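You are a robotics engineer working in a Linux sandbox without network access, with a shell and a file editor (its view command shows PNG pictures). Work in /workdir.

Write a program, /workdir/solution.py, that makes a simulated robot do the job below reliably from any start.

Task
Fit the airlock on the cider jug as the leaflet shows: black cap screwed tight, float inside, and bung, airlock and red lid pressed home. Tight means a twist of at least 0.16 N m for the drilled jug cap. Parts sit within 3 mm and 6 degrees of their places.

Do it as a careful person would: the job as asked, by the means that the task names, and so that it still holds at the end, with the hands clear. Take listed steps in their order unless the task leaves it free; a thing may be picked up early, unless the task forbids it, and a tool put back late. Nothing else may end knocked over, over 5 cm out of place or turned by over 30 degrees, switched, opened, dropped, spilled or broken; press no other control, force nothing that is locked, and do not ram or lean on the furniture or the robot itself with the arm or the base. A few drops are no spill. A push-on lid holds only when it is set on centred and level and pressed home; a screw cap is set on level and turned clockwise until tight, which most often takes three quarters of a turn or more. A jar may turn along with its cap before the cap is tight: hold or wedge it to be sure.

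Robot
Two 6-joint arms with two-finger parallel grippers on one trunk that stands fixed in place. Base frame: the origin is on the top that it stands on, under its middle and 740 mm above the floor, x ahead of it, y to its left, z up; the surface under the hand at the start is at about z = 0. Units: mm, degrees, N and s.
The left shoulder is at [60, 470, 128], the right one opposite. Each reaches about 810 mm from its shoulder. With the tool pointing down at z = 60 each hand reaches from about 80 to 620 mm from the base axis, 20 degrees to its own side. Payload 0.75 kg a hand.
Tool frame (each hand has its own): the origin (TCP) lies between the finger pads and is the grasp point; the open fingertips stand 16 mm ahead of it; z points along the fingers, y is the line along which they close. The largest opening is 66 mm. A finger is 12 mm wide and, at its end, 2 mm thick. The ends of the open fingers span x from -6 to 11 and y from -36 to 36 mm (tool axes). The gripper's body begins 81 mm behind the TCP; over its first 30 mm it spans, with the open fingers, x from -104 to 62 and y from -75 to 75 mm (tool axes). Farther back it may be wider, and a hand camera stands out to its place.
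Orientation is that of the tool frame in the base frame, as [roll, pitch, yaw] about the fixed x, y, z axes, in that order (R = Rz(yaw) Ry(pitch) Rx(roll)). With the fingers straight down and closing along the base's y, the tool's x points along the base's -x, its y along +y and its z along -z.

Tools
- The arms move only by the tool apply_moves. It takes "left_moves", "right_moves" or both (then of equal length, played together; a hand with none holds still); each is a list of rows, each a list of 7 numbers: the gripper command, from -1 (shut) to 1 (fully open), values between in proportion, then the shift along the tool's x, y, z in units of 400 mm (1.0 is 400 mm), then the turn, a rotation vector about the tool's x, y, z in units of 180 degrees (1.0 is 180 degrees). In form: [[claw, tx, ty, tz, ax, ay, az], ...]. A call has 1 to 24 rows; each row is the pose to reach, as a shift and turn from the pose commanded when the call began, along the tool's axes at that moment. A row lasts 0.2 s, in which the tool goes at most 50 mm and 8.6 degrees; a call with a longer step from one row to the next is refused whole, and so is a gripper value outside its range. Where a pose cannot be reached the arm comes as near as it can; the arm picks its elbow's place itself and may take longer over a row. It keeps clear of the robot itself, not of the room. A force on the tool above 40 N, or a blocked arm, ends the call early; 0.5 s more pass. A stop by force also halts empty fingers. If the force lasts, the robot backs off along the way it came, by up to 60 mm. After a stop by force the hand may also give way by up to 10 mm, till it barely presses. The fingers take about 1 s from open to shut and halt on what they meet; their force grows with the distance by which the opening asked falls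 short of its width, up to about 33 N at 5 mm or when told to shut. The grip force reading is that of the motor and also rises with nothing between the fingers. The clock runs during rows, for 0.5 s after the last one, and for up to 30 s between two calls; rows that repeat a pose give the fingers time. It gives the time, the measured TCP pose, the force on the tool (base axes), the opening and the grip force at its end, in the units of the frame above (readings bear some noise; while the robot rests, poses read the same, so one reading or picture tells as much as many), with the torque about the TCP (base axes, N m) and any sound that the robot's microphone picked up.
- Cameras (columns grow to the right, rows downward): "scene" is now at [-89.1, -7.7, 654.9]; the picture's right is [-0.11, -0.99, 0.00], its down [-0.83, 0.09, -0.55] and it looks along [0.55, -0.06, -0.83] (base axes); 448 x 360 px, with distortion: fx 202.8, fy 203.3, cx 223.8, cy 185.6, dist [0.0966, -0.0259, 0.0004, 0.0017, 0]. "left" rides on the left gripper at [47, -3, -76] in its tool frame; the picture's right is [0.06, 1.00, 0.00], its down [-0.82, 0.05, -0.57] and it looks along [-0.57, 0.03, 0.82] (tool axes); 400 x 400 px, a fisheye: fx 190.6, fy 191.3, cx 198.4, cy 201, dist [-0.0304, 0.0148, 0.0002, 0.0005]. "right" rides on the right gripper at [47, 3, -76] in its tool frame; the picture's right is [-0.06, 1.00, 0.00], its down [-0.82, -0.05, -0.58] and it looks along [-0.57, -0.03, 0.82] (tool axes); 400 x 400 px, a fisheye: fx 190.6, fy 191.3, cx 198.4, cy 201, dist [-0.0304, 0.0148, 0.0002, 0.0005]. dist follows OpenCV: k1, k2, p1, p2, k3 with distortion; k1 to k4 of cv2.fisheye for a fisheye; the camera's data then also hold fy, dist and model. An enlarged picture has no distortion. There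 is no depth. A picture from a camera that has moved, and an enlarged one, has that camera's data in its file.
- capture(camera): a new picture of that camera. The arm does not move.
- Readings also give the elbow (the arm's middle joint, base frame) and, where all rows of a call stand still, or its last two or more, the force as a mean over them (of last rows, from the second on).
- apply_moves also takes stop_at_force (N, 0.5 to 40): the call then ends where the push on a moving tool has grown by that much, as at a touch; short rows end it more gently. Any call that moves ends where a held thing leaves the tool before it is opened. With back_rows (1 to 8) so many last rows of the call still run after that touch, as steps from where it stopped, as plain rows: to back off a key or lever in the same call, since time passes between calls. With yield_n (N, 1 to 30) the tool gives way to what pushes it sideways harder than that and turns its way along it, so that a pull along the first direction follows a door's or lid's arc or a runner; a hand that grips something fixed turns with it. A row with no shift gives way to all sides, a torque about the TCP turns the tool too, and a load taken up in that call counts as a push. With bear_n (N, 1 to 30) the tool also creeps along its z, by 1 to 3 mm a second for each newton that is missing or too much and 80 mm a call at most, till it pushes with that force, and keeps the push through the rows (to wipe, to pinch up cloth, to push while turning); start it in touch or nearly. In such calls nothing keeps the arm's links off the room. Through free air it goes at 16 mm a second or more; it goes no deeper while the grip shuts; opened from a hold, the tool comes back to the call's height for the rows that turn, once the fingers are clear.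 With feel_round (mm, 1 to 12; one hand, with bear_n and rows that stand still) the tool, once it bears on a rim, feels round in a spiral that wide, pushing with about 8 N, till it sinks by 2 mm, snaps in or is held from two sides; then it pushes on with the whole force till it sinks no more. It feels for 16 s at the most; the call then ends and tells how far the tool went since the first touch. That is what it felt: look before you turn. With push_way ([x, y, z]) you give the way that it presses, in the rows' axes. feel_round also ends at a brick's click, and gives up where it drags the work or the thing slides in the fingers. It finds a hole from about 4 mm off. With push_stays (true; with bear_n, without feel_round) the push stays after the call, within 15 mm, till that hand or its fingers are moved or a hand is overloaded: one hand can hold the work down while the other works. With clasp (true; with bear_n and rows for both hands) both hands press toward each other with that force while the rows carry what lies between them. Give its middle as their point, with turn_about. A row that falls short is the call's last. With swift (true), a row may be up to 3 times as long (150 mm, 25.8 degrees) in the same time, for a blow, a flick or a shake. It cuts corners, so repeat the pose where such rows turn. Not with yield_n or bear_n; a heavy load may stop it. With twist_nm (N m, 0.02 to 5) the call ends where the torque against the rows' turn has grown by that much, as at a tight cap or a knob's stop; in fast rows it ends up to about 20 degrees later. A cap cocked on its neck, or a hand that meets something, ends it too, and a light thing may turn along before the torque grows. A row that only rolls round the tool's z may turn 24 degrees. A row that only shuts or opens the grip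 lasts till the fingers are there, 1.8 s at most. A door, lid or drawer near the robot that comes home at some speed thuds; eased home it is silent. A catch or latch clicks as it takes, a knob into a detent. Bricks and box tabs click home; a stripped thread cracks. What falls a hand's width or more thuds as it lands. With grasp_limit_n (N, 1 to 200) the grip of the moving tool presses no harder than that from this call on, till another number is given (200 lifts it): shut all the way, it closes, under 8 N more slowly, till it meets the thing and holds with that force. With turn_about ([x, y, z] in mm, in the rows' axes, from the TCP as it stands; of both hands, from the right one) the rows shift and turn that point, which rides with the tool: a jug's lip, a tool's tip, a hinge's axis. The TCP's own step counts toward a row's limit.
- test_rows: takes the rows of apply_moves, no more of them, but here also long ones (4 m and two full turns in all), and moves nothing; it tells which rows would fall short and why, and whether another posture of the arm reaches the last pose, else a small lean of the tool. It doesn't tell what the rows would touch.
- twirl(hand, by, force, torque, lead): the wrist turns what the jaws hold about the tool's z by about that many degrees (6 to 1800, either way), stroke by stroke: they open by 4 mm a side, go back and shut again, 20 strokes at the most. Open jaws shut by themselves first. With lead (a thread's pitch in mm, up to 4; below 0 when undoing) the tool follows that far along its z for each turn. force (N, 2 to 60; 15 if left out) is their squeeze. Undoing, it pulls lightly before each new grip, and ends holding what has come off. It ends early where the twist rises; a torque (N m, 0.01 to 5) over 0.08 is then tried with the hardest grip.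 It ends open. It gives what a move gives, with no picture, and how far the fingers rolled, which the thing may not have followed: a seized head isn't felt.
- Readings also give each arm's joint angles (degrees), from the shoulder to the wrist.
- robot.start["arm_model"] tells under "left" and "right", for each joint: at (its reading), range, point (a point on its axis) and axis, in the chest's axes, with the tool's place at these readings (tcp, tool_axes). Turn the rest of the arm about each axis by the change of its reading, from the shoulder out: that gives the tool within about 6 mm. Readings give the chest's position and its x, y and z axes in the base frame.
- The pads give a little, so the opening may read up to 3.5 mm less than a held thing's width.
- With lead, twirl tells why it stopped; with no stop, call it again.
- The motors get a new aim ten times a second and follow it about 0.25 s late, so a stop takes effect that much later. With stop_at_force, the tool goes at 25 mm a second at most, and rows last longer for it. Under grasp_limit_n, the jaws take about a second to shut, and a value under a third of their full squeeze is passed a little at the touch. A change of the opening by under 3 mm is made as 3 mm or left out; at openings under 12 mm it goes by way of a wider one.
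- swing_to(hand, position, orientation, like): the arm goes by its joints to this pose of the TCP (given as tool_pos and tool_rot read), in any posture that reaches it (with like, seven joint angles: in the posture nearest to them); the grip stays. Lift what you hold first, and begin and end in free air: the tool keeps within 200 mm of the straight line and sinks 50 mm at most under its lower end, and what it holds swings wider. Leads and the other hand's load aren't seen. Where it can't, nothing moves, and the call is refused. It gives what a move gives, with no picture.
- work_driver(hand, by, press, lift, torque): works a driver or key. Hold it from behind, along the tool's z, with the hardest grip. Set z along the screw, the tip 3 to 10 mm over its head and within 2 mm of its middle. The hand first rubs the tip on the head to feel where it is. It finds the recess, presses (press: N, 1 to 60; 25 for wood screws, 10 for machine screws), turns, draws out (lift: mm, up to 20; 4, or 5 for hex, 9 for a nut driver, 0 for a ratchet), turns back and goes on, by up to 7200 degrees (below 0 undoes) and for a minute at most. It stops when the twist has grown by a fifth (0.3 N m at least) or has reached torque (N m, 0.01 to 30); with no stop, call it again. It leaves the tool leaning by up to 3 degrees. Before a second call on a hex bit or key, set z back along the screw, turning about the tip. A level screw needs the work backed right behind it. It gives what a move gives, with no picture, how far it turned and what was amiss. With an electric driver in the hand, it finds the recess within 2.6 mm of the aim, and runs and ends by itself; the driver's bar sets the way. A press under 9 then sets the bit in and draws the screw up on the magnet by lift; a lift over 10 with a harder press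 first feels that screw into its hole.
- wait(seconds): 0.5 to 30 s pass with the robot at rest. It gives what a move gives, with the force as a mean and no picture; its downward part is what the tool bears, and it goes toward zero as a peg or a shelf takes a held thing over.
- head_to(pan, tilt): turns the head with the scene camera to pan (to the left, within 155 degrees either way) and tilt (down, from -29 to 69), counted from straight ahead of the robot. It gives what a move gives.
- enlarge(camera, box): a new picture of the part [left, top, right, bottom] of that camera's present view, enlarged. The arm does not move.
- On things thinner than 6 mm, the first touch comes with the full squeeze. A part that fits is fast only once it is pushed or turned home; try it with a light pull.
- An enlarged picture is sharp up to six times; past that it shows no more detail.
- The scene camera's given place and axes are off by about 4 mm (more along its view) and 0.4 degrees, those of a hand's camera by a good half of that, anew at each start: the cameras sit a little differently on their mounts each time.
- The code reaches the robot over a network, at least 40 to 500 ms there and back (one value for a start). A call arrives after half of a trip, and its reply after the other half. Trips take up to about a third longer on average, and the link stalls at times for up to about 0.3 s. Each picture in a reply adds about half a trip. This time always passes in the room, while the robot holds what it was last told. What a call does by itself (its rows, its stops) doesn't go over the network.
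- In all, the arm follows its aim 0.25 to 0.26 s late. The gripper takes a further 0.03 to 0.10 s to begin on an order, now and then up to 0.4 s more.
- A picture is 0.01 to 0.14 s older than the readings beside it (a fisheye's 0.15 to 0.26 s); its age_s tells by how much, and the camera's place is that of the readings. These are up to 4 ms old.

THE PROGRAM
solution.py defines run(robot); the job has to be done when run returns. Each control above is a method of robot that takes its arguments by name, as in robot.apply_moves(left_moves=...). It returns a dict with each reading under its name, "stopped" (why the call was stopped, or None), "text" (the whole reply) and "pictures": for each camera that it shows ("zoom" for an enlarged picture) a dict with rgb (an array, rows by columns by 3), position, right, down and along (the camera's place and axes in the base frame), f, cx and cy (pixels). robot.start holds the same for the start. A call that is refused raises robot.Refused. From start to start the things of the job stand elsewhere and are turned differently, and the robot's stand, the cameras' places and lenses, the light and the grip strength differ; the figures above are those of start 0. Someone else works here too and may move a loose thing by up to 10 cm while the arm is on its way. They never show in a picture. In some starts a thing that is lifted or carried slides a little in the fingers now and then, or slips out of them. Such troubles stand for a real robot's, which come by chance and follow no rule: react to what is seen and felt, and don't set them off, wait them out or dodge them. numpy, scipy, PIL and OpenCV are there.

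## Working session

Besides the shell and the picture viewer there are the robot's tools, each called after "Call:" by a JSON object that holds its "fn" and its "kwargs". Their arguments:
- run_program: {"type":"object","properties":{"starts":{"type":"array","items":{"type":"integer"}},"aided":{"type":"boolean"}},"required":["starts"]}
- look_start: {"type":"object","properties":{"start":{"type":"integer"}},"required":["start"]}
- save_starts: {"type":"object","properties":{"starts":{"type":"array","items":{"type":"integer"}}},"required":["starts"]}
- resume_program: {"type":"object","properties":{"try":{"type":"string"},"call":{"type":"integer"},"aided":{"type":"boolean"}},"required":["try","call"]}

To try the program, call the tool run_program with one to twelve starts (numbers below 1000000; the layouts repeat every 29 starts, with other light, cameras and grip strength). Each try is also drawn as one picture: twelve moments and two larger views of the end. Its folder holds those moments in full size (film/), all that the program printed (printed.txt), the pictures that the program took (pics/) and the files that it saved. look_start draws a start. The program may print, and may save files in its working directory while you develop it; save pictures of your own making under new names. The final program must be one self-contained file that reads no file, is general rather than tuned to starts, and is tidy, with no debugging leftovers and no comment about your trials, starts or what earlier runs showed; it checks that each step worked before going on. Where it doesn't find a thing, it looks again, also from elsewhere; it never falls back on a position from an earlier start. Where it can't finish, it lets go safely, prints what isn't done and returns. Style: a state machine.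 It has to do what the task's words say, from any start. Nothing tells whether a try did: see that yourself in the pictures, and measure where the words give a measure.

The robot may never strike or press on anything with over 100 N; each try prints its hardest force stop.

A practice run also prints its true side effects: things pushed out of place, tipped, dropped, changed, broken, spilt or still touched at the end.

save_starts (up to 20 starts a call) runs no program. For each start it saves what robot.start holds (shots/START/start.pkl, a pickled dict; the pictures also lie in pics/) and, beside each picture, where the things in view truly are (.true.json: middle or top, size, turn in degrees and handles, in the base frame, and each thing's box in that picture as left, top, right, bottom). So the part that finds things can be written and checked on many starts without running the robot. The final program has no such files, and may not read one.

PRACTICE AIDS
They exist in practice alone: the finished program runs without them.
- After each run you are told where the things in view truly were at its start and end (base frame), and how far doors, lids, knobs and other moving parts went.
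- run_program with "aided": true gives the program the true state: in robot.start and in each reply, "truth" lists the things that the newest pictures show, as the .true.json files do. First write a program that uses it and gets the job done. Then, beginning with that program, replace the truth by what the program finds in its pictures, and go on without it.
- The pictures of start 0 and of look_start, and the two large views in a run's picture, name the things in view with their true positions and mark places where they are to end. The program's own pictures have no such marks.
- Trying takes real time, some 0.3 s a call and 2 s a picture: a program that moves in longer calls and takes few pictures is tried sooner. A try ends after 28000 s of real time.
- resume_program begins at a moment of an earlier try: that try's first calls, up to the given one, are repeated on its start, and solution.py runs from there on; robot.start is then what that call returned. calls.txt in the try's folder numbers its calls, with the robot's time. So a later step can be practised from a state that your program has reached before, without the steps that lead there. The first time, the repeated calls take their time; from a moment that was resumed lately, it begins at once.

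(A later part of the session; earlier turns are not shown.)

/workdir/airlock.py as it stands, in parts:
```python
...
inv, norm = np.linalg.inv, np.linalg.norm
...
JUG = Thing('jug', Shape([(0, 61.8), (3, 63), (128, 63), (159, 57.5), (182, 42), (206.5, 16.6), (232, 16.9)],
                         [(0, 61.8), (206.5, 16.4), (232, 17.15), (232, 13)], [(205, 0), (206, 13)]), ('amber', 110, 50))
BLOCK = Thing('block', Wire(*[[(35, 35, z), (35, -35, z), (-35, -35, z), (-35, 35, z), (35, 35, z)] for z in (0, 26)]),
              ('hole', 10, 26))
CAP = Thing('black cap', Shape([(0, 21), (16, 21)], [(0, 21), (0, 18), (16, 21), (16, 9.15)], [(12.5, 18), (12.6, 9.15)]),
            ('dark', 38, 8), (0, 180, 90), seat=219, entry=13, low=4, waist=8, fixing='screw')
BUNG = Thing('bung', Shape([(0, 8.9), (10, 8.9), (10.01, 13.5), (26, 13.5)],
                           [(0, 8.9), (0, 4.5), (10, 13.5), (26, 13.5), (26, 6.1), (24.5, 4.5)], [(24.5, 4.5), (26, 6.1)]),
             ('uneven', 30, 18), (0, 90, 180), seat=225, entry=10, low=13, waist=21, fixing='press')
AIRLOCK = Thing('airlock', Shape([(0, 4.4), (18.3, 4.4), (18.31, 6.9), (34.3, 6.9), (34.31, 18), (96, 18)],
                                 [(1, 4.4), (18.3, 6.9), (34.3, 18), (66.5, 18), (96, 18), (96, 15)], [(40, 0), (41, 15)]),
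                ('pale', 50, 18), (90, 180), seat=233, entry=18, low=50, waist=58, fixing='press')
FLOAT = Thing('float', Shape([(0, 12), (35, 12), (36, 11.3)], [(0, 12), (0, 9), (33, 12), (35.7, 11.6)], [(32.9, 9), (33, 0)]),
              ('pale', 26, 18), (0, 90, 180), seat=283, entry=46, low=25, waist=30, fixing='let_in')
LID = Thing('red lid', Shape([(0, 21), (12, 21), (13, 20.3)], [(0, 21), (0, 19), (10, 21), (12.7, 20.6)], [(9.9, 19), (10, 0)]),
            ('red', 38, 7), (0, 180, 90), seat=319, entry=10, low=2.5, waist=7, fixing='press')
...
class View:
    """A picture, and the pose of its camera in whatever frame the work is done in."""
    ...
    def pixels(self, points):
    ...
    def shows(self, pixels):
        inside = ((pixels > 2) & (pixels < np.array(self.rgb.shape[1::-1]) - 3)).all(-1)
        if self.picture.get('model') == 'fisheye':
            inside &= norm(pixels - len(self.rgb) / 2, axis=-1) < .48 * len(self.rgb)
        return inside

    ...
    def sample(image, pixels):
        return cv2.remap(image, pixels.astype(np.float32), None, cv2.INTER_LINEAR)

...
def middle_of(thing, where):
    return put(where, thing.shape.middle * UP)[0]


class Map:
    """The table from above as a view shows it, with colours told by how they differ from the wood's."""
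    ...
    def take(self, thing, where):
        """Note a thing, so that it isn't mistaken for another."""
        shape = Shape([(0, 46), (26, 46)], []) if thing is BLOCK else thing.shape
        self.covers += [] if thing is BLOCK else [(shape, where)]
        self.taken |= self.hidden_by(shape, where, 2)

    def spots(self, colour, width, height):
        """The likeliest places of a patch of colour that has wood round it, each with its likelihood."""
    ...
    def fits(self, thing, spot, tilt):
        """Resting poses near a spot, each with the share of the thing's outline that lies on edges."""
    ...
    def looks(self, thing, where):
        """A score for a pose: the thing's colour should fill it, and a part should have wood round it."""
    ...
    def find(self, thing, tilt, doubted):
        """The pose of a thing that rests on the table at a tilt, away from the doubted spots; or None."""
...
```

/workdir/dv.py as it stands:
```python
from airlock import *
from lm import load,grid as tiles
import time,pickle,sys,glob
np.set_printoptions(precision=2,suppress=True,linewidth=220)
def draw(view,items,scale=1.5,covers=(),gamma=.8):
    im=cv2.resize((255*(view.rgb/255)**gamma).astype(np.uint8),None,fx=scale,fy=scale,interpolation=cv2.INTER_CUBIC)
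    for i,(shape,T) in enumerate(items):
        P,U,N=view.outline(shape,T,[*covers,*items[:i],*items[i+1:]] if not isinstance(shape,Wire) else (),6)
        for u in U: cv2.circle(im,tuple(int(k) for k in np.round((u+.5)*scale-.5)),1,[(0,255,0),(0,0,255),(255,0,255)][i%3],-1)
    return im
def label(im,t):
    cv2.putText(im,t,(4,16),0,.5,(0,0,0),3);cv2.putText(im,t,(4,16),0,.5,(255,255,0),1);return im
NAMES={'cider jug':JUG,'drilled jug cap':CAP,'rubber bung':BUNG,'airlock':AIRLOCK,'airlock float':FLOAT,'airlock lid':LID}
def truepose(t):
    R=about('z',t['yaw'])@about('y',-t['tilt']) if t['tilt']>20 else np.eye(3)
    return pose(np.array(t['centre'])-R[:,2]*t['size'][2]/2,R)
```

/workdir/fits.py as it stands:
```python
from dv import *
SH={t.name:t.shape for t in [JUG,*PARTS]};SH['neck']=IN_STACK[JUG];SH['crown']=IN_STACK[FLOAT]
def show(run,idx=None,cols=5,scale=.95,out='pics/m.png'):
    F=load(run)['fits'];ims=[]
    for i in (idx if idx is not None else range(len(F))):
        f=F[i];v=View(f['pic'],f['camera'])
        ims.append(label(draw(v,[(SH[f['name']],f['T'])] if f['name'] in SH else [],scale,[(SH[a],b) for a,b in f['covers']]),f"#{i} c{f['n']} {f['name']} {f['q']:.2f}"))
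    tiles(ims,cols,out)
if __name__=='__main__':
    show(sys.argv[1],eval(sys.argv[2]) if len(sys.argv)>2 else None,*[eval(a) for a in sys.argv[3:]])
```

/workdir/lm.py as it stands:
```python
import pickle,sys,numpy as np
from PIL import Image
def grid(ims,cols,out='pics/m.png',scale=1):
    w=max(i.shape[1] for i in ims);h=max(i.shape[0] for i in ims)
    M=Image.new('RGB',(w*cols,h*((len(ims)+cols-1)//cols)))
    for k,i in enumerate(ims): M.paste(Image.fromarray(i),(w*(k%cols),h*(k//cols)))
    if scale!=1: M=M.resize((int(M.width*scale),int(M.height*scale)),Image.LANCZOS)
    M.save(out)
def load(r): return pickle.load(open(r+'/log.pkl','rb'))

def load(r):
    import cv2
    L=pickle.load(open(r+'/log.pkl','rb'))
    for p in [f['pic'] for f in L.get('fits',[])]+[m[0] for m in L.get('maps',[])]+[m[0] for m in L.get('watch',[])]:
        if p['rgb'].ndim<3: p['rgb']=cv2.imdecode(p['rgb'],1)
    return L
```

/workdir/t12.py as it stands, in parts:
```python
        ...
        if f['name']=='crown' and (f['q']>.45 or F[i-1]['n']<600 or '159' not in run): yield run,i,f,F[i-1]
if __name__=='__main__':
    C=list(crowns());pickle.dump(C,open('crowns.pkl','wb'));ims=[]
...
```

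Call:
{"fn": "run_program", "kwargs": {"starts": [198,199,200,201,202,203,204,205], "aided": true}}

```text
start 198: the program ran to its end; ended at 737 s after 618 calls; force stops 0; side effects: none; picture: runs/026_start198/film.png
truly, at the start (base frame, mm): cider jug middle [190.0, 18.0, 116.0], turned 64.0 degrees; airlock float middle [305.0, -136.0, 18.0], turned 115.0 degrees; drilled jug cap middle [327.0, 152.0, 8.0], turned -52.0 degrees; rubber bung middle [100.0, 225.0, 13.0], turned -127.0 degrees; airlock middle [357.0, -227.0, 18.0], turned 111.0 degrees; airlock lid middle [270.0, -282.0, 7.0], turned 40.0 degrees; airlock block middle [150.0, -220.0, 13.0], turned -90.0 degrees; leaflet middle [531.0, 223.0, 133.0], turned -82.0 degrees
truly, at the end (base frame, mm): cider jug middle [190.0, 18.0, 116.0], turned 62.0 degrees; airlock float middle [191.0, 16.0, 301.0], turned 44.0 degrees; drilled jug cap middle [190.0, 18.0, 227.0], turned 165.0 degrees; rubber bung middle [190.0, 18.0, 238.0], turned -27.0 degrees; airlock middle [190.0, 18.0, 282.0], turned -86.0 degrees; airlock lid middle [190.0, 18.0, 326.0], turned -10.0 degrees; scrumpy bottle middle [570.0, -650.0, 125.0], turned -101.0 degrees
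   DROPPED black cap from [326. 153.  78.]
carry: the black cap is not in the fingers
   DROPPED bung from [108. 229.  84.]
carry: the bung is not in the fingers
   !! call 336 heard thud
   DROPPED airlock from [ 360. -214.  140.]
carry: the airlock is not in the fingers
   DROPPED float from [ 305. -132.   98.]
carry: the float is not in the fingers
   DROPPED red lid from [ 266. -274.   78.]
carry: the red lid is not in the fingers
The airlock is fitted.

start 199: the program ran to its end; ended at 1028 s after 664 calls; force stops 0; side effects: none; picture: runs/026_start199/film.png
truly, at the start (base frame, mm): cider jug middle [246.0, 326.0, 116.0], turned 127.0 degrees; airlock float middle [47.0, -95.0, 18.0], turned 84.0 degrees; drilled jug cap middle [200.0, 142.0, 8.0], turned -102.0 degrees; rubber bung middle [321.0, 36.0, 13.0], turned 63.0 degrees; airlock middle [277.0, -355.0, 18.0], turned -80.0 degrees; airlock lid middle [114.0, -299.0, 7.0], turned -121.0 degrees; leaflet middle [557.0, 361.0, 133.0], turned -91.0 degrees; scrumpy bottle middle [590.0, -500.0, 125.0], turned -76.0 degrees; scrumpy bottle middle [570.0, -600.0, 125.0], turned -101.0 degrees
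truly, at the end (base frame, mm): cider jug middle [245.0, 327.0, 116.0], turned 115.0 degrees; airlock float middle [245.0, 326.0, 301.0], turned -142.0 degrees; drilled jug cap middle [245.0, 327.0, 227.0], turned -152.0 degrees; rubber bung middle [245.0, 327.0, 238.0], turned 53.0 degrees; airlock middle [245.0, 327.0, 282.0], turned 175.0 degrees; airlock lid middle [245.0, 327.0, 326.0], turned 7.0 degrees; scrumpy bottle middle [570.0, -600.0, 125.0], turned -101.0 degrees
   DROPPED black cap from [194. 140.  81.]
carry: the black cap is not in the fingers
   DROPPED bung from [324.  82. 106.]
carry: the bung is not in the fingers
   MOVED c226 rubber bung [270.0, 80.0, 13.0]->[237.0, -2.0, 13.0]
pick: the bung is not where it was
   DROPPED airlock from [258.  93.  96.]
carry: the airlock is not in the fingers
   DROPPED float from [ 53. -93.  97.]
carry: the float is not in the fingers
   DROPPED red lid from [396.  97.  76.]
carry: the red lid is not in the fingers
The airlock is fitted.

start 200: the program ran to its end; ended at 1172 s after 725 calls; force stops 0; side effects: none; picture: runs/026_start200/film.png
truly, at the start (base frame, mm): cider jug middle [169.0, -128.0, 116.0], turned -175.0 degrees; airlock float middle [317.0, -51.0, 18.0], turned 12.0 degrees; drilled jug cap middle [221.0, 112.0, 8.0], turned 109.0 degrees; rubber bung middle [301.0, -103.0, 13.0], turned 108.0 degrees; airlock middle [375.0, -145.0, 18.0], turned 87.0 degrees; airlock lid middle [364.0, -275.0, 7.0], turned 124.0 degrees; airlock block middle [200.0, -270.0, 13.0], turned -90.0 degrees; leaflet middle [572.0, 115.0, 133.0], turned -80.0 degrees
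truly, at the end (base frame, mm): cider jug middle [167.0, -127.0, 116.0], turned -176.0 degrees; airlock float middle [168.0, -127.0, 301.0], turned -142.0 degrees; drilled jug cap middle [167.0, -127.0, 227.0], turned 53.0 degrees; rubber bung middle [167.0, -127.0, 238.0], turned -3.0 degrees; airlock middle [167.0, -127.0, 282.0], turned -104.0 degrees; airlock lid middle [167.0, -127.0, 326.0], turned -129.0 degrees
   DROPPED black cap from [214. 115.  79.]
carry: the black cap is not in the fingers
   DROPPED bung from [299. -98.  90.]
carry: the bung is not in the fingers
   MOVED c317 rubber bung [289.0, -111.0, 69.0]->[316.0, -151.0, 71.0]
   DROPPED airlock from [ 368. -157.   80.]
carry: the airlock is not in the fingers
   DROPPED float from [317. -52. 101.]
carry: the float is not in the fingers
   MOVED c548 airlock float [291.0, -71.0, 67.0]->[305.0, -76.0, 69.0]
   MOVED c550 airlock float [305.0, -76.0, 68.0]->[323.0, -88.0, 67.0]
   MOVED c552 airlock float [323.0, -88.0, 67.0]->[338.0, -102.0, 66.0]
   MOVED c554 airlock float [338.0, -102.0, 66.0]->[354.0, -117.0, 65.0]
   MOVED c556 airlock float [353.0, -117.0, 65.0]->[367.0, -133.0, 65.0]
   MOVED c558 airlock float [367.0, -133.0, 65.0]->[379.0, -150.0, 64.0]
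   MOVED c560 airlock float [379.0, -151.0, 64.0]->[390.0, -170.0, 65.0]
   MOVED c562 airlock float [390.0, -170.0, 65.0]->[405.0, -204.0, 64.0]
   DROPPED red lid from [ 351. -273.   78.]
carry: the red lid is not in the fingers
The airlock is fitted.

start 201: the program ran to its end; ended at 1050 s after 806 calls; force stops 0; side effects: none; picture: runs/026_start201/film.png
truly, at the start (base frame, mm): cider jug middle [332.0, -14.0, 116.0], turned -162.0 degrees; airlock float middle [260.0, -305.0, 18.0], turned 94.0 degrees; drilled jug cap middle [399.0, 133.0, 8.0], turned 74.0 degrees; rubber bung middle [122.0, 49.0, 13.0], turned 29.0 degrees; airlock middle [475.0, -230.0, 18.0], turned 77.0 degrees; airlock lid middle [56.0, -134.0, 7.0], turned 69.0 degrees; airlock block middle [250.0, -220.0, 13.0], turned -90.0 degrees; leaflet middle [591.0, 222.0, 133.0], turned -102.0 degrees
truly, at the end (base frame, mm): cider jug middle [330.0, -16.0, 116.0], turned -174.0 degrees; airlock float middle [329.0, -15.0, 301.0], turned -155.0 degrees; drilled jug cap middle [330.0, -16.0, 227.0], turned 56.0 degrees; rubber bung middle [330.0, -16.0, 238.0], turned 74.0 degrees; airlock middle [330.0, -16.0, 282.0], turned 176.0 degrees; airlock lid middle [56.0, -134.0, 7.0], turned 69.0 degrees
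   DROPPED black cap from [398. 138.  77.]
carry: the black cap is not in the fingers
   DROPPED bung from [128.  49.  86.]
carry: the bung is not in the fingers
   DROPPED airlock from [ 471. -242.   88.]
carry: the airlock is not in the fingers
   DROPPED float from [ 257. -296.   97.]
carry: the float is not in the fingers
survey: the red lid is nowhere to be seen
survey: the red lid is nowhere to be seen
survey: the red lid is nowhere to be seen
survey: the red lid is nowhere to be seen
survey: the red lid is nowhere to be seen
survey: the red lid is nowhere to be seen
survey: the red lid is nowhere to be seen
survey: the red lid is nowhere to be seen
survey: the red lid is nowhere to be seen
survey: the red lid is nowhere to be seen
survey: the red lid is nowhere to be seen
Not fitted: red lid.

start 202: the program ran to its end; ended at 973 s after 593 calls; force stops 0; side effects: none; picture: runs/026_start202/film.png
truly, at the start (base frame, mm): cider jug middle [261.0, -6.0, 116.0], turned 84.0 degrees; airlock float middle [-4.0, -252.0, 18.0], turned 46.0 degrees; drilled jug cap middle [148.0, -64.0, 8.0], turned -69.0 degrees; rubber bung middle [289.0, 122.0, 13.0], turned -156.0 degrees; airlock middle [317.0, -299.0, 18.0], turned 65.0 degrees; airlock lid middle [284.0, -194.0, 7.0], turned -106.0 degrees; leaflet middle [461.0, 305.0, 133.0], turned -95.0 degrees; airlock block middle [150.0, -220.0, 13.0], turned -90.0 degrees; scrumpy bottle middle [590.0, -550.0, 125.0], turned -76.0 degrees
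truly, at the end (base frame, mm): cider jug middle [262.0, -9.0, 116.0], turned 77.0 degrees; drilled jug cap middle [262.0, -9.0, 227.0], turned 137.0 degrees; rubber bung middle [262.0, -9.0, 238.0], turned 6.0 degrees; airlock middle [262.0, -9.0, 282.0], turned -108.0 degrees; airlock lid middle [262.0, -9.0, 326.0], turned -142.0 degrees; scrumpy bottle middle [570.0, -650.0, 125.0], turned -101.0 degrees
   MOVED c19 drilled jug cap [143.0, -66.0, 8.0]->[93.0, -84.0, 8.0]
   MOVED c20 drilled jug cap [93.0, -84.0, 8.0]->[55.0, -97.0, 8.0]
pick: the black cap is not where it was
   DROPPED black cap from [ 57. -98.  79.]
carry: the black cap is not in the fingers
   DROPPED bung from [280. 127.  85.]
carry: the bung is not in the fingers
   DROPPED airlock from [ 307. -309.   80.]
carry: the airlock is not in the fingers
   DROPPED float from [   1. -246.  106.]
carry: the float is not in the fingers
   DROPPED red lid from [ 281. -195.   75.]
carry: the red lid is not in the fingers
The airlock is fitted.

start 203: the program ran to its end; ended at 927 s after 822 calls; force stops 0; side effects: none; picture: runs/026_start203/film.png
truly, at the start (base frame, mm): cider jug middle [387.0, 188.0, 116.0], turned 100.0 degrees; airlock float middle [357.0, -224.0, 18.0], turned 42.0 degrees; drilled jug cap middle [92.0, 63.0, 8.0], turned -71.0 degrees; rubber bung middle [268.0, 137.0, 13.0], turned -5.0 degrees; airlock middle [158.0, -282.0, 18.0], turned 76.0 degrees; airlock lid middle [167.0, 106.0, 7.0], turned 0.0 degrees; airlock block middle [200.0, -120.0, 13.0], turned -90.0 degrees; leaflet middle [591.0, 428.0, 133.0], turned -91.0 degrees
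truly, at the end (base frame, mm): cider jug middle [387.0, 188.0, 116.0], turned 99.0 degrees; airlock float middle [389.0, 188.0, 301.0], turned -60.0 degrees; drilled jug cap middle [387.0, 188.0, 227.0], turned -25.0 degrees; rubber bung middle [387.0, 188.0, 238.0], turned -121.0 degrees; airlock middle [387.0, 188.0, 282.0], turned 0.0 degrees; airlock lid middle [387.0, 188.0, 326.0], turned -42.0 degrees
   DROPPED black cap from [99. 61. 77.]
carry: the black cap is not in the fingers
   DROPPED bung from [266. 134.  83.]
carry: the bung is not in the fingers
   MOVED c269 rubber bung [252.0, 154.0, 13.0]->[243.0, 146.0, 13.0]
   !! call 351 heard thud
   MOVED c352 airlock [232.0, 26.0, 19.0]->[250.0, 37.0, 18.0]
   DROPPED airlock from [260. -91. 163.]
carry: the airlock is not in the fingers
   DROPPED float from [ 359. -221.   99.]
carry: the float is not in the fingers
   MOVED c472 airlock float [479.0, -203.0, 71.0]->[310.0, -55.0, 69.0]
   MOVED c474 airlock float [310.0, -55.0, 69.0]->[293.0, -46.0, 68.0]
   !! call 565 heard thud
   DROPPED red lid from [239. 136. 367.]
carry: the red lid is not in the fingers
   MOVED c603 airlock lid [260.0, 308.0, 65.0]->[252.0, 299.0, 66.0]
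   MOVED c605 airlock lid [252.0, 299.0, 66.0]->[245.0, 289.0, 65.0]
   MOVED c609 airlock lid [237.0, 280.0, 67.0]->[229.0, 270.0, 69.0]
   MOVED c611 airlock lid [228.0, 270.0, 69.0]->[219.0, 262.0, 70.0]
   MOVED c613 airlock lid [219.0, 262.0, 70.0]->[211.0, 253.0, 71.0]
The airlock is fitted.

start 204: the program ran to its end; ended at 602 s after 394 calls; force stops 0; side effects: none; picture: runs/026_start204/film.png
truly, at the start (base frame, mm): cider jug middle [323.0, 226.0, 116.0], turned -66.0 degrees; airlock float middle [349.0, -230.0, 18.0], turned 119.0 degrees; drilled jug cap middle [332.0, -29.0, 8.0], turned -14.0 degrees; rubber bung middle [129.0, -106.0, 13.0], turned -95.0 degrees; airlock middle [243.0, -36.0, 18.0], turned -72.0 degrees; airlock lid middle [293.0, -358.0, 7.0], turned -168.0 degrees; leaflet middle [554.0, 332.0, 133.0], turned -83.0 degrees; airlock block middle [200.0, -220.0, 13.0], turned -90.0 degrees; scrumpy bottle middle [640.0, -550.0, 125.0], turned -76.0 degrees; scrumpy bottle middle [620.0, -650.0, 125.0], turned -101.0 degrees
truly, at the end (base frame, mm): cider jug middle [259.0, 251.0, 116.0], turned -70.0 degrees; airlock float middle [349.0, -230.0, 18.0], turned 119.0 degrees; drilled jug cap middle [259.0, 251.0, 227.0], turned -101.0 degrees; rubber bung middle [167.0, 98.0, 13.0], turned -121.0 degrees; airlock middle [243.0, -36.0, 18.0], turned -72.0 degrees; airlock lid middle [293.0, -358.0, 7.0], turned -168.0 degrees
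   MOVED c12 cider jug [323.0, 226.0, 116.0]->[258.0, 250.0, 116.0]
pick: the jug has been moved
   DROPPED black cap from [327. -31.  80.]
carry: the black cap is not in the fingers
   DROPPED bung from [ 132. -103.   87.]
carry: the bung is not in the fingers
carry: the black cap is not where it was
carry: the black cap is not where it was
carry: the black cap is not where it was
carry: the black cap is not where it was
carry: the black cap is not where it was
carry: the black cap is not where it was
carry: the black cap is not where it was
carry: the black cap is not where it was
carry: the black cap is not where it was
Not fitted: bung, airlock, float, red lid.

start 205: the program ran to its end; ended at 986 s after 353 calls; force stops 0; side effects: none; picture: runs/026_start205/film.png
truly, at the start (base frame, mm): cider jug middle [227.0, 29.0, 116.0], turned -30.0 degrees; airlock float middle [383.0, -295.0, 18.0], turned 93.0 degrees; drilled jug cap middle [313.0, 171.0, 8.0], turned -130.0 degrees; rubber bung middle [242.0, 161.0, 13.0], turned -126.0 degrees; airlock middle [391.0, -50.0, 18.0], turned 152.0 degrees; airlock lid middle [344.0, -128.0, 7.0], turned 171.0 degrees; airlock block middle [250.0, -170.0, 13.0], turned -90.0 degrees; leaflet middle [583.0, 253.0, 133.0], turned -88.0 degrees
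truly, at the end (base frame, mm): cider jug middle [227.0, 29.0, 116.0], turned -30.0 degrees; airlock float middle [383.0, -295.0, 18.0], turned 93.0 degrees; drilled jug cap middle [227.0, 29.0, 235.0], turned -31.0 degrees; rubber bung middle [242.0, 161.0, 13.0], turned -126.0 degrees; airlock middle [391.0, -50.0, 18.0], turned 152.0 degrees; airlock lid middle [344.0, -128.0, 7.0], turned 171.0 degrees
   DROPPED black cap from [318. 174.  80.]
carry: the black cap is not in the fingers
   !! call 79 stopped: stopped in row 2 (left hand): the held thing left the tool; the commanded pose is now the measured one
set_on: the hand was stopped
survey: the black cap is nowhere to be seen
survey: the black cap is nowhere to be seen
pick: the black cap is not where it was
survey: the black cap is nowhere to be seen
survey: the black cap is nowhere to be seen
survey: the black cap is nowhere to be seen
survey: the black cap is nowhere to be seen
survey: the black cap is nowhere to be seen
survey: the black cap is nowhere to be seen
Not fitted: black cap, bung, airlock, float, red lid.
```

```bash
cd /workdir; cat t11.py | head -30; grep -n "map#.*red lid\|^> survey" runs/026_start201/log.txt | cut -c1-130 | head -24; echo; grep -v "watch#" runs/026_start204/log.txt | grep -A28 "^> carry     bung" | sed -n '30,75p' | cut -c1-150; echo; grep -B14 -A6 "stopped in row" runs/026_start205/log.txt | cut -c1-170
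```

```text
from dv import *
ims=[]
for a in sys.argv[1:]:
    run,k=a.split(':');pic,cam,truth=load('runs/'+run)['maps'][int(k)]
    m=Map(View(pic,cam))
    for th in (JUG,AIRLOCK,CAP,LID,FLOAT,BLOCK,BUNG):
        for tilt in th.rests:
            w=m.find(th,tilt,[])
            if w is not None: m.take(th,w);break
    v=View(pic,cam);px=v.pixels(m.cells);im=v.sample(v.rgb,px).copy()
    for x,y,r,top in m.clutter(): cv2.circle(im,(int((y-YS[0])/CELL),int((x-XS[0])/CELL)),int(r/CELL),(0,int(top*.9),255),1)
    ims.append(label(np.ascontiguousarray(cv2.resize(im[::-1,::-1],None,fx=1.3,fy=1.3)),a))
tiles(ims,2)
1:> survey     cap l c0 t0 gap 65.9 F [-0.3  0.3 -0.7] q [-61.  23.  46.   0. 113. -60.]
5:   map#0 red lid @0 None
6:   map#0 red lid @180 None
7:   map#0 red lid @90 None
36:> survey     cap l c46 t58 gap 0.0 F [-3.9 12.3 -7.5] q [-72.  22.  51.  31.  80. -49.]
40:   map#1 red lid @0 None
41:   map#1 red lid @180 None
42:   map#1 red lid @90 None
124:> survey    bung r c242 t319 gap 0.0 F [-7.  -8.4 -6.5] q [ 51.  10.  68.  19.  69. -32.]
127:   map#2 red lid @0 None
128:   map#2 red lid @180 None
129:   map#2 red lid @90 None
203:> survey    lock r c347 t454 gap 0.0 F [-3.9 -8.7 -7.1] q [ 67.   3.  73. -31.  52.  34.]
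206:   map#3 red lid @0 None
207:   map#3 red lid @180 None
208:   map#3 red lid @90 None
264:> survey    loat r c418 t559 gap 0.0 F [ -7.6 -10.4 -11.5] q [58. 13. 44.  1. 80. -3.]
266:   map#4 red lid @0 None
267:   map#4 red lid @180 None
268:   map#4 red lid @90 None
314:> survey     lid r c474 t631 gap 44.3 F [-5.6 -7.3 -6.8] q [ 53.  -1.  78.  23.  45. -26.]
316:   map#5 red lid @0 None
317:   map#5 red lid @180 None
318:   map#5 red lid @90 None

--
> carry     bung r c234 t350 gap 17.9 F [-0.3 -2.5 -5. ] q [ 69.   8. 112.  11.  64. 109.] off [-131.9 -358.8 -157. ]
   fit#61 c238 bung q=0.77 shift [0.  0.1 0. ] tilt [-0.1 -0.5 -0. ]
   fit#62 c239 black cap q=0.45 shift [-22.   13.   -3.7] tilt [-0.1  2.8 -0.1]
   TROUBLE carry c239: Trouble('the black cap is not where it was')
> back_off  bung r c239 t358 gap 17.6 F [ -2.8 -17.   -2.3] q [ 78.  46.  38. -51.  26.  51.] off [-0.4 -2.7 42.6]
> survey    bung r c241 t362 gap 17.6 F [ -1.4 -17.9  -3.9] q [ 78.  49.  27. -41.  32.  40.] off [ 0.2 -2.3 67.6]
   map#4 jug @0 (array([264., 252., 116.]), array([0., 0., 1.]))
   map#4 airlock @90 (array([242., -36.,  18.]), array([-0.3,  1. ,  0. ]))
   map#4 red lid @0 (array([ 291., -359.,    6.]), array([0., 0., 1.]))
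   map#4 float @0 (array([ 348., -231.,   18.]), array([0., 0., 1.]))
   map#4 block @0 (array([ 199., -221.,    0.]), array([0., 0., 1.]))
> plan      bung r c250 t370 gap 17.6 F [3.3 2.3 5.5] q [ 10. -35.  95.  -0. 105.   0.] off [ -37.  -681.   124.3]
> carry     bung r c250 t370 gap 17.6 F [3.3 2.3 5.5] q [ 10. -35.  95.  -0. 105.   0.] off [ -37.  -681.   124.3]
   fit#63 c253 bung q=0.79 shift [-0.1 -0.1 -0. ] tilt [0.  0.1 0. ]
   fit#64 c254 black cap q=0.44 shift [-19.7  17.9  -5.1] tilt [-1.7  1.6 -0. ]
   TROUBLE carry c254: Trouble('the black cap is not where it was')
> back_off  bung r c254 t382 gap 17.6 F [ -0.8 -11.3   0.9] q [ 78.  46.  37. -51.  26.  49.] off [ 4.2 -3.5 43.1]
> survey    bung r c256 t386 gap 17.6 F [ -1.9 -16.7  -3.4] q [ 78.  49.  27. -41.  32.  39.] off [ 3.1 -2.2 66.2]
   map#5 jug @0 (array([264., 252., 116.]), array([0., 0., 1.]))
   map#5 airlock @90 (array([242., -36.,  18.]), array([-0.3,  1. ,  0. ]))
   map#5 red lid @0 (array([ 291., -359.,    6.]), array([0., 0., 1.]))
   map#5 float @0 (array([ 348., -231.,   18.]), array([0., 0., 1.]))
   map#5 block @0 (array([ 199., -221.,    0.]), array([0., 0., 1.]))
> plan      bung r c265 t394 gap 17.6 F [2.9 2.7 5.5] q [ 10. -34.  95.  -0. 105.   0.] off [ -36.8 -680.6  124.1]
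> carry     bung r c265 t394 gap 17.6 F [2.9 2.7 5.5] q [ 10. -34.  95.  -0. 105.   0.] off [ -36.8 -680.6  124.1]
   fit#65 c268 bung q=0.78 shift [ 0.  0. -0.] tilt [ 0.1 -0.1 -0. ]
   fit#66 c269 black cap q=0.43 shift [-19.4  18.3  -5.2] tilt [-1.6  1.5 -0. ]
   TROUBLE carry c269: Trouble('the black cap is not where it was')
> back_off  bung r c269 t407 gap 17.6 F [ -1.8 -16.   -0.9] q [ 78.  46.  36. -50.  27.  48.] off [ 4.6 -2.8 42.4]
> survey    bung r c271 t411 gap 17.6 F [ -2.4 -16.6  -3.5] q [ 78.  50.  26. -40.  33.  37.] off [ 4.4 -2.2 64.6]
   map#6 jug @0 (array([264., 252., 116.]), array([0., 0., 1.]))
   map#6 airlock @90 (array([242., -36.,  18.]), array([-0.3,  1. ,  0. ]))
   map#6 red lid @0 (array([ 291., -359.,    6.]), array([0., 0., 1.]))
   map#6 float @0 (array([ 348., -231.,   18.]), array([0., 0., 1.]))
   map#6 block @0 (array([ 199., -221.,    0.]), array([0., 0., 1.]))
> plan      bung r c280 t419 gap 17.6 F [2.7 3.2 5.9] q [ 10. -35.  95.  -0. 105.   0.] off [ -37.  -680.3  124.2]
> carry     bung r c280 t419 gap 17.6 F [2.7 3.2 5.9] q [ 10. -35.  95.  -0. 105.   0.] off [ -37.  -680.3  124.2]
   fit#67 c283 bung q=0.77 shift [-0. -0. -0.] tilt [-0.  0. -0.]
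   fit#68 c284 black cap q=0.44 shift [-19.1  19.2  -5.5] tilt [-1.6  1.3 -0. ]
   TROUBLE carry c284: Trouble('the black cap is not where it was')
> back_off  bung r c284 t432 gap 17.6 F [ -2.  -16.6  -1.8] q [ 78.  46.  37. -50.  27.  49.] off [ 3.  -2.7 42.6]
> survey    bung r c286 t436 gap 17.6 F [ -1.6 -18.5  -3.3] q [ 78.  50.  25. -41.  33.  38.] off [ 3.7 -2.2 67.3]
   map#7 jug @0 (array([264., 252., 116.]), array([0., 0., 1.]))
   map#7 airlock @90 (array([242., -36.,  18.]), array([-0.3,  1. ,  0. ]))
   map#7 red lid @0 (array([ 291., -359.,    6.]), array([0., 0., 1.]))

   fit#20 c53 black cap q=0.93 shift [-0.  -0.4 -0. ] tilt [-0.2 -0.1 -0. ]
   fit#21 c58 black cap q=0.96 shift [-0.3 -0.5  0.2] tilt [0.1 0.  0. ]
> carry      cap l c58 t95 gap 40.6 F [-0.7  0.  -4.6] q [-32.   8. 121. -51.  49. 106.] off [  95.8  137.4 -164.4]
   watch#6 c59 0.10
   watch#7 c61 0.13
   watch#8 c63 0.04
   watch#9 c65 0.06
   fit#22 c67 black cap q=0.54 shift [-0.9 -0.3 -7.6] tilt [ 4.8 -0.4 -0.2]
   fit#23 c67 black cap q=0.94 shift [  1.9  -0.2 -11.1] tilt [ 9.2 -0.1 -0.8]
   fit#24 c68 neck q=0.78 shift [-1.  -4.5  1.1] tilt [-0.   0.4 -0. ]
> set_on     cap l c68 t106 gap 40.0 F [ 1.1 -0.7  3.3] q [-86.  16.  66.  42.  93. -80.] off [ 2.7  4.7 36.1]
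   fit#25 c70 neck q=0.82 shift [ 0.4 -0.3 -0. ] tilt [-0.4  0.4 -0. ]
   fit#26 c75 black cap q=0.93 shift [-0.1 -0.  -0.1] tilt [ 0.8  0.  -0. ]
   fit#27 c76 neck q=0.65 shift [-0.5 -0.1  1. ] tilt [ 0.9 -2.5 -0.1]
   !! call 79 stopped: stopped in row 2 (left hand): the held thing left the tool; the commanded pose is now the measured one
   TROUBLE set_on c79: Trouble('the hand was stopped')
> back_off   cap l c79 t120 gap 0.0 F [-0.1  0.1  0.8] q [-91.  16.  75.  52.  88. -88.] off [-2.8 -1.2 13. ]
> survey     cap l c81 t123 gap 0.0 F [ 0.3 10.7 -5. ] q [-91.  17.  70.  52.  91. -84.]
   map#2 jug @0 (array([235.,  29., 116.]), array([0., 0., 1.]))
   map#2 airlock @90 (array([400., -49.,  18.]), array([ 0.9, -0.5,  0. ]))
   map#2 black cap @0 None
```

```bash
cd /workdir && python3 fits.py runs/026_start204 "[61,62,64]" 3 .9 && cp pics/m.png pics/a.png && python3 fits.py runs/026_start205 "[21,23,26,27]" 4 .7 && cp pics/m.png pics/b.png && python3 - <<'E'
from dv import *
L=load('runs/026_start201');ims=[]
for k in (0,5,6,7,8):
    pic,cam,truth=L['maps'][k];v=View(pic,cam);c=v.pixels(np.array([56,-134,7.])).astype(int)
    print(k,v.rgb.shape,c)
    if v.shows(c.astype(float)):
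        im=v.rgb[max(c[1]-130,0):c[1]+130,max(c[0]-150,0):c[0]+150];ims.append(label(cv2.copyMakeBorder(im,0,260-im.shape[0],0,300-im.shape[1],0),str(k)))
        m=Map(v);print([ (round(a,2),b.round()) for a,b in m.spots(*LID.mark)])
        for a,b in m.spots(*LID.mark):
            for w,q in m.fits(LID,b,0): print('   ',w[:3,3].round(),round(q,2),round(m.looks(LID,w),2))
a=cv2.imread('pics/a.png');b=cv2.imread('pics/b.png');c=np.hstack(ims)[...,::-1]
W=max(x.shape[1] for x in (a,b,c));cv2.imwrite('pics/m.png',np.vstack([cv2.copyMakeBorder(x,0,0,0,W-x.shape[1],0) for x in (a,b,c)]))
E
```

```text
0 (693, 1252, 3) [757 535]
[(np.float32(0.19), array([  60., -127.,    7.]))]
    [  59. -129.    0.] 0.93 0.0
5 (693, 1252, 3) [757 535]
[(np.float32(0.2), array([  60., -127.,    7.]))]
    [  59. -129.    0.] 0.96 0.0
6 (400, 400, 3) [-344  120]
7 (400, 400, 3) [ 901 -144]
8 (693, 1252, 3) [821 490]
[(np.float32(0.24), array([  58., -126.,    7.]))]
    [  57. -128.    0.] 0.96 0.0
```

View /workdir/pics/m.png

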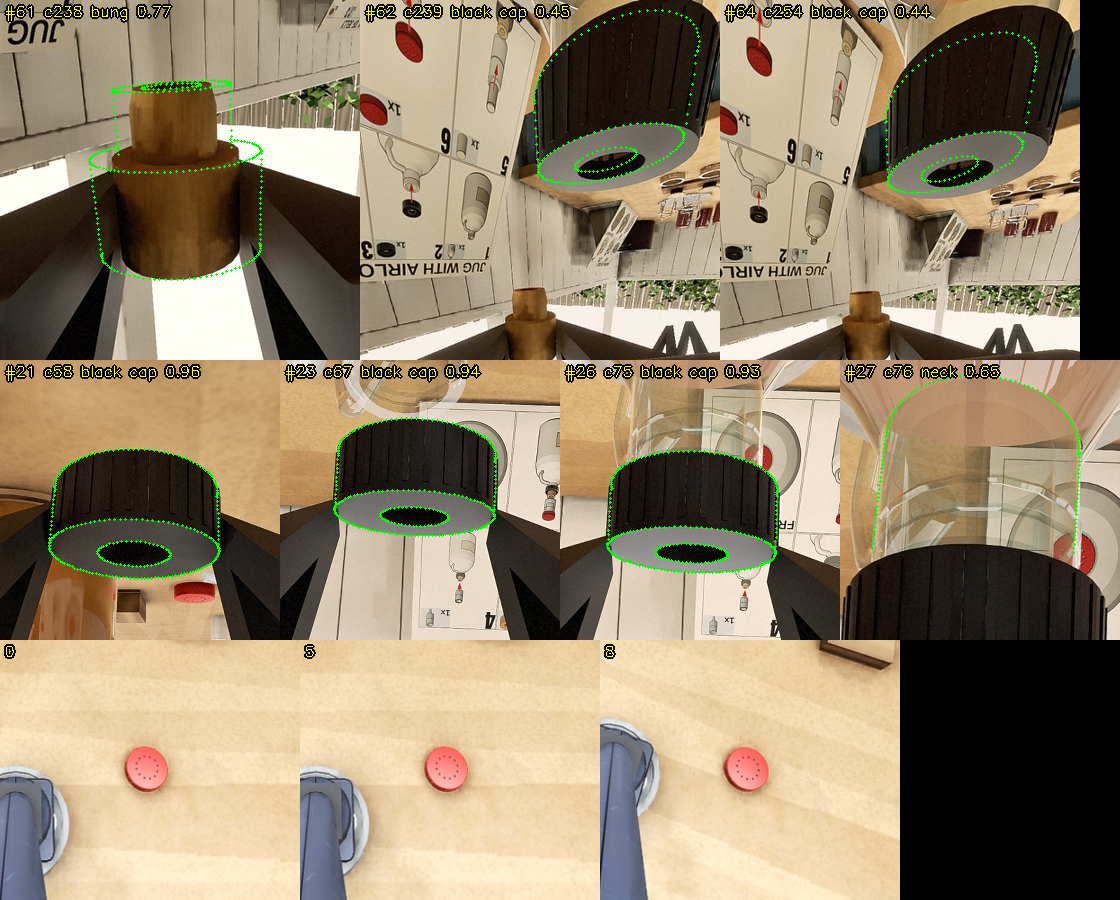

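```bash
cd /workdir && cat > q6.py <<'E'
# survey margins: per thing, the score at the true place and the best elsewhere
from dv import *
import collections,os
from multiprocessing import Pool
TN={JUG:'cider jug',CAP:'drilled jug cap',BUNG:'rubber bung',AIRLOCK:'airlock',FLOAT:'airlock float',LID:'airlock lid'}
if not os.path.exists('maps0.pkl'):
    M=[]
    for r in sorted(glob.glob('runs/02*')):
        if os.path.exists(r+'/log.pkl'):
            d=pickle.load(open(r+'/log.pkl','rb'))['maps']
            if d: M.append((r[5:],*d[0]))
    pickle.dump(M,open('maps0.pkl','wb'))
M=pickle.load(open('maps0.pkl','rb'))
def one(a):
    run,pic,cam,truth=a;pic=dict(pic,rgb=cv2.imdecode(pic['rgb'],1))
    m=Map(View(pic,cam));out=[]
    for th in (JUG,AIRLOCK,CAP,LID,FLOAT,BLOCK,BUNG):
        t=truth.get(TN.get(th));good=(0,0,0,0);bad=0;tilt=th.rests[0]
        if t and th is not BLOCK:
            for lk,spot in m.spots(*th.mark):
                for w,q in m.fits(th,spot,tilt):
                    lo=m.looks(th,w);s=q*(q>.45)+.4*lk+lo
                    if norm((middle_of(th,w)-t['centre'])[:2])<22: good=max(good,(s,q,lk,lo))
                    else: bad=max(bad,s)
            v=m.view;c=v.sample(v.rgb,v.pixels(np.array([[t['centre']]],float)+[0,0,th.shape.middle*(th is not JUG and th is not AIRLOCK)]))[0,0]
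            out.append((th.name,run,good,bad,c))
        w=m.find(th,tilt,[])
        if w is not None: m.take(th,w)
    return out
if __name__=='__main__':
    R=collections.defaultdict(list)
    for o in Pool(2).map(one,M):
        for x in o: R[x[0]].append(x[1:])
    for k,v in R.items():
        g=np.array([x[1] for x in v]);print(k,len(v),'true',np.percentile(g[:,0],[0,5,25,50]).round(2),'false',np.percentile([x[2] for x in v],[50,90,100]).round(2))
        for x in sorted(v,key=lambda x:x[1][0])[:4]: print('     ',x[0],np.round(x[1],2),round(x[2],2),x[3])
E
time python3 q6.py
```

```text
jug 48 true [0.99 1.11 1.19 1.26] false [0.1  0.24 0.83]
      023_start169 [0.99 0.76 0.37 0.08] 0.18 [219 182 158]
      026_start205 [1.09 0.75 0.58 0.11] 0 [176 119  73]
      021_start158 [1.1  0.61 0.88 0.14] 0.23 [135  77  39]
      023_start171 [1.13 0.85 0.45 0.1 ] 0.07 [163 125 104]
airlock 48 true [1.27 1.29 1.38 1.42] false [1.14 1.22 1.25]
      024_start185 [1.27 0.66 0.76 0.3 ] 1.02 [255 255 255]
      026_start204 [1.27 0.65 0.81 0.3 ] 1.01 [225 239 246]
      024_start175 [1.29 0.67 0.81 0.3 ] 0.98 [225 236 242]
      022_start162 [1.3  0.65 0.87 0.3 ] 1.11 [231 224 219]
black cap 48 true [1.37 1.4  1.45 1.51] false [0.08 0.21 0.4 ]
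      024_start185 [1.37 0.99 0.79 0.06] 0 [98 88 80]
      023_start167 [1.37 0.99 0.63 0.13] 0 [92 63 36]
      024_start180 [1.39 0.96 0.82 0.1 ] 0.08 [38 23  8]
      025_start189 [1.4  0.99 0.69 0.13] 0 [53 29 10]
red lid 48 true [1.01 1.57 1.61 1.64] false [0.   0.42 0.62]
      026_start201 [1.01 0.93 0.19 0.  ] 0 [254 145 140]
      021_start153 [1.52 0.91 0.76 0.3 ] 0 [253  97  86]
      025_start194 [1.55 0.98 0.71 0.3 ] 0 [211  64  55]
      022_start165 [1.59 0.98 0.77 0.3 ] 0 [191  79  73]
float 48 true [1.41 1.5  1.58 1.61] false [0.55 1.   1.09]
      026_start201 [1.41 0.87 0.81 0.22] 0.47 [255 255 255]
      022_start165 [1.47 0.82 0.89 0.3 ] 0.66 [172 154 140]
      024_start177 [1.48 0.82 0.9  0.3 ] 0.8 [255 255 255]
      024_start185 [1.53 0.92 0.88 0.25] 0.89 [249 245 236]
bung 48 true [1.19 1.29 1.35 1.42] false [0.48 0.92 1.01]
      025_start191 [1.19 0.75 0.62 0.19] 0.42 [249 230 162]
      021_start151 [1.27 0.77 0.72 0.21] 0.45 [54 38 19]
      021_start153 [1.28 0.68 0.82 0.28] 0.94 [253 255 202]
      024_start185 [1.29 0.71 0.81 0.26] 0.91 [255 255 227]
real	6m15.715s
user	11m58.839s
sys	0m1.821s
```

```bash
cd /workdir && python3 - <<'E'
import glob,re,numpy as np
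S=[];G=[]
for f in sorted(glob.glob('runs/02*/log.txt')):
    seen=set();st=None;moved=False;best=None
    for l in open(f):
        if l.startswith('>'):
            if best: S.append(best)
            best=None;s=l.split();st,side=s[1],s[3];first=st=='pick' and side not in seen;c=None;k=0
            if st=='pick': seen.add(side)
        if 'MOVED' in l: first=False
        m=re.match(r'   fit#\d+ c(\d+) (.*) q=([\d.]+) shift \[(.*?)\]',l)
        if m:
            d=np.array(m[4].split(),float);k+=1
            if first and k==1: best=(np.abs(d/[1,1,.7]).max(),float(m[3]),f[5:17],d)
            if st in('regrip','tamp','inspect'): G.append((np.abs(d/[1,1,.7]).max(),st,float(m[3]),f[5:17]))
print(len(S),np.percentile([s[0] for s in S],[50,90,98]));[print(s) for s in sorted(S,key=lambda s:-s[0])[:6]]
print(len(G),np.percentile([s[0] for s in G],[50,90,98]));[print(s) for s in sorted(G,key=lambda s:-s[0])[:8]]
E
grep -h "^> carry     bung" runs/02*/log.txt | awk '{print $8}' | sort -n | awk '{a[NR]=$1} END{print a[1],a[int(NR/2)],a[NR]}'; for p in cap lock loat lid; do grep -h -E "^> (carry|screw|put_down) +$p" runs/02*/log.txt | awk '{print $8}' | sort -n | awk '{a[NR]=$1} END{print a[1],a[2],a[int(NR/2)],a[NR]}'; done
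```

```text
81 [ 9.5        15.85714286 22.8       ]
(np.float64(22.857142857142858), 0.84, '025_start190', array([14. ,  5.2, 16. ]))
(np.float64(22.8), 0.9, '022_start166', array([  9.1, -22.8, -10.5]))
(np.float64(22.8), 0.92, '024_start183', array([-22.8,  16.1,   2.4]))
(np.float64(21.714285714285715), 0.92, '022_start161', array([ 5.6,  3.6, 15.2]))
(np.float64(18.5), 0.85, '021_start153', array([ 10. , -18.5,  -4.7]))
(np.float64(17.0), 0.9, '024_start180', array([  5.2, -17. ,   6.8]))
458 [1.57142857 4.71428571 8.12285714]
(np.float64(12.857142857142858), 'regrip', 0.86, '025_start189')
(np.float64(12.000000000000002), 'regrip', 0.97, '025_start192')
(np.float64(10.3), 'inspect', 0.3, '022_start166')
(np.float64(9.714285714285715), 'regrip', 0.91, '025_start194')
(np.float64(9.3), 'inspect', 0.89, '022_start164')
(np.float64(8.714285714285714), 'regrip', 0.97, '025_start192')
(np.float64(8.714285714285714), 'inspect', 0.88, '026_start201')
(np.float64(8.285714285714286), 'regrip', 0.91, '025_start189')
17.2 18.2 20.7
40.0 40.2 41.0 42.0
33.6 33.7 33.9 35.0
22.4 22.6 23.2 23.5
40.0 40.0 40.9 41.4
```

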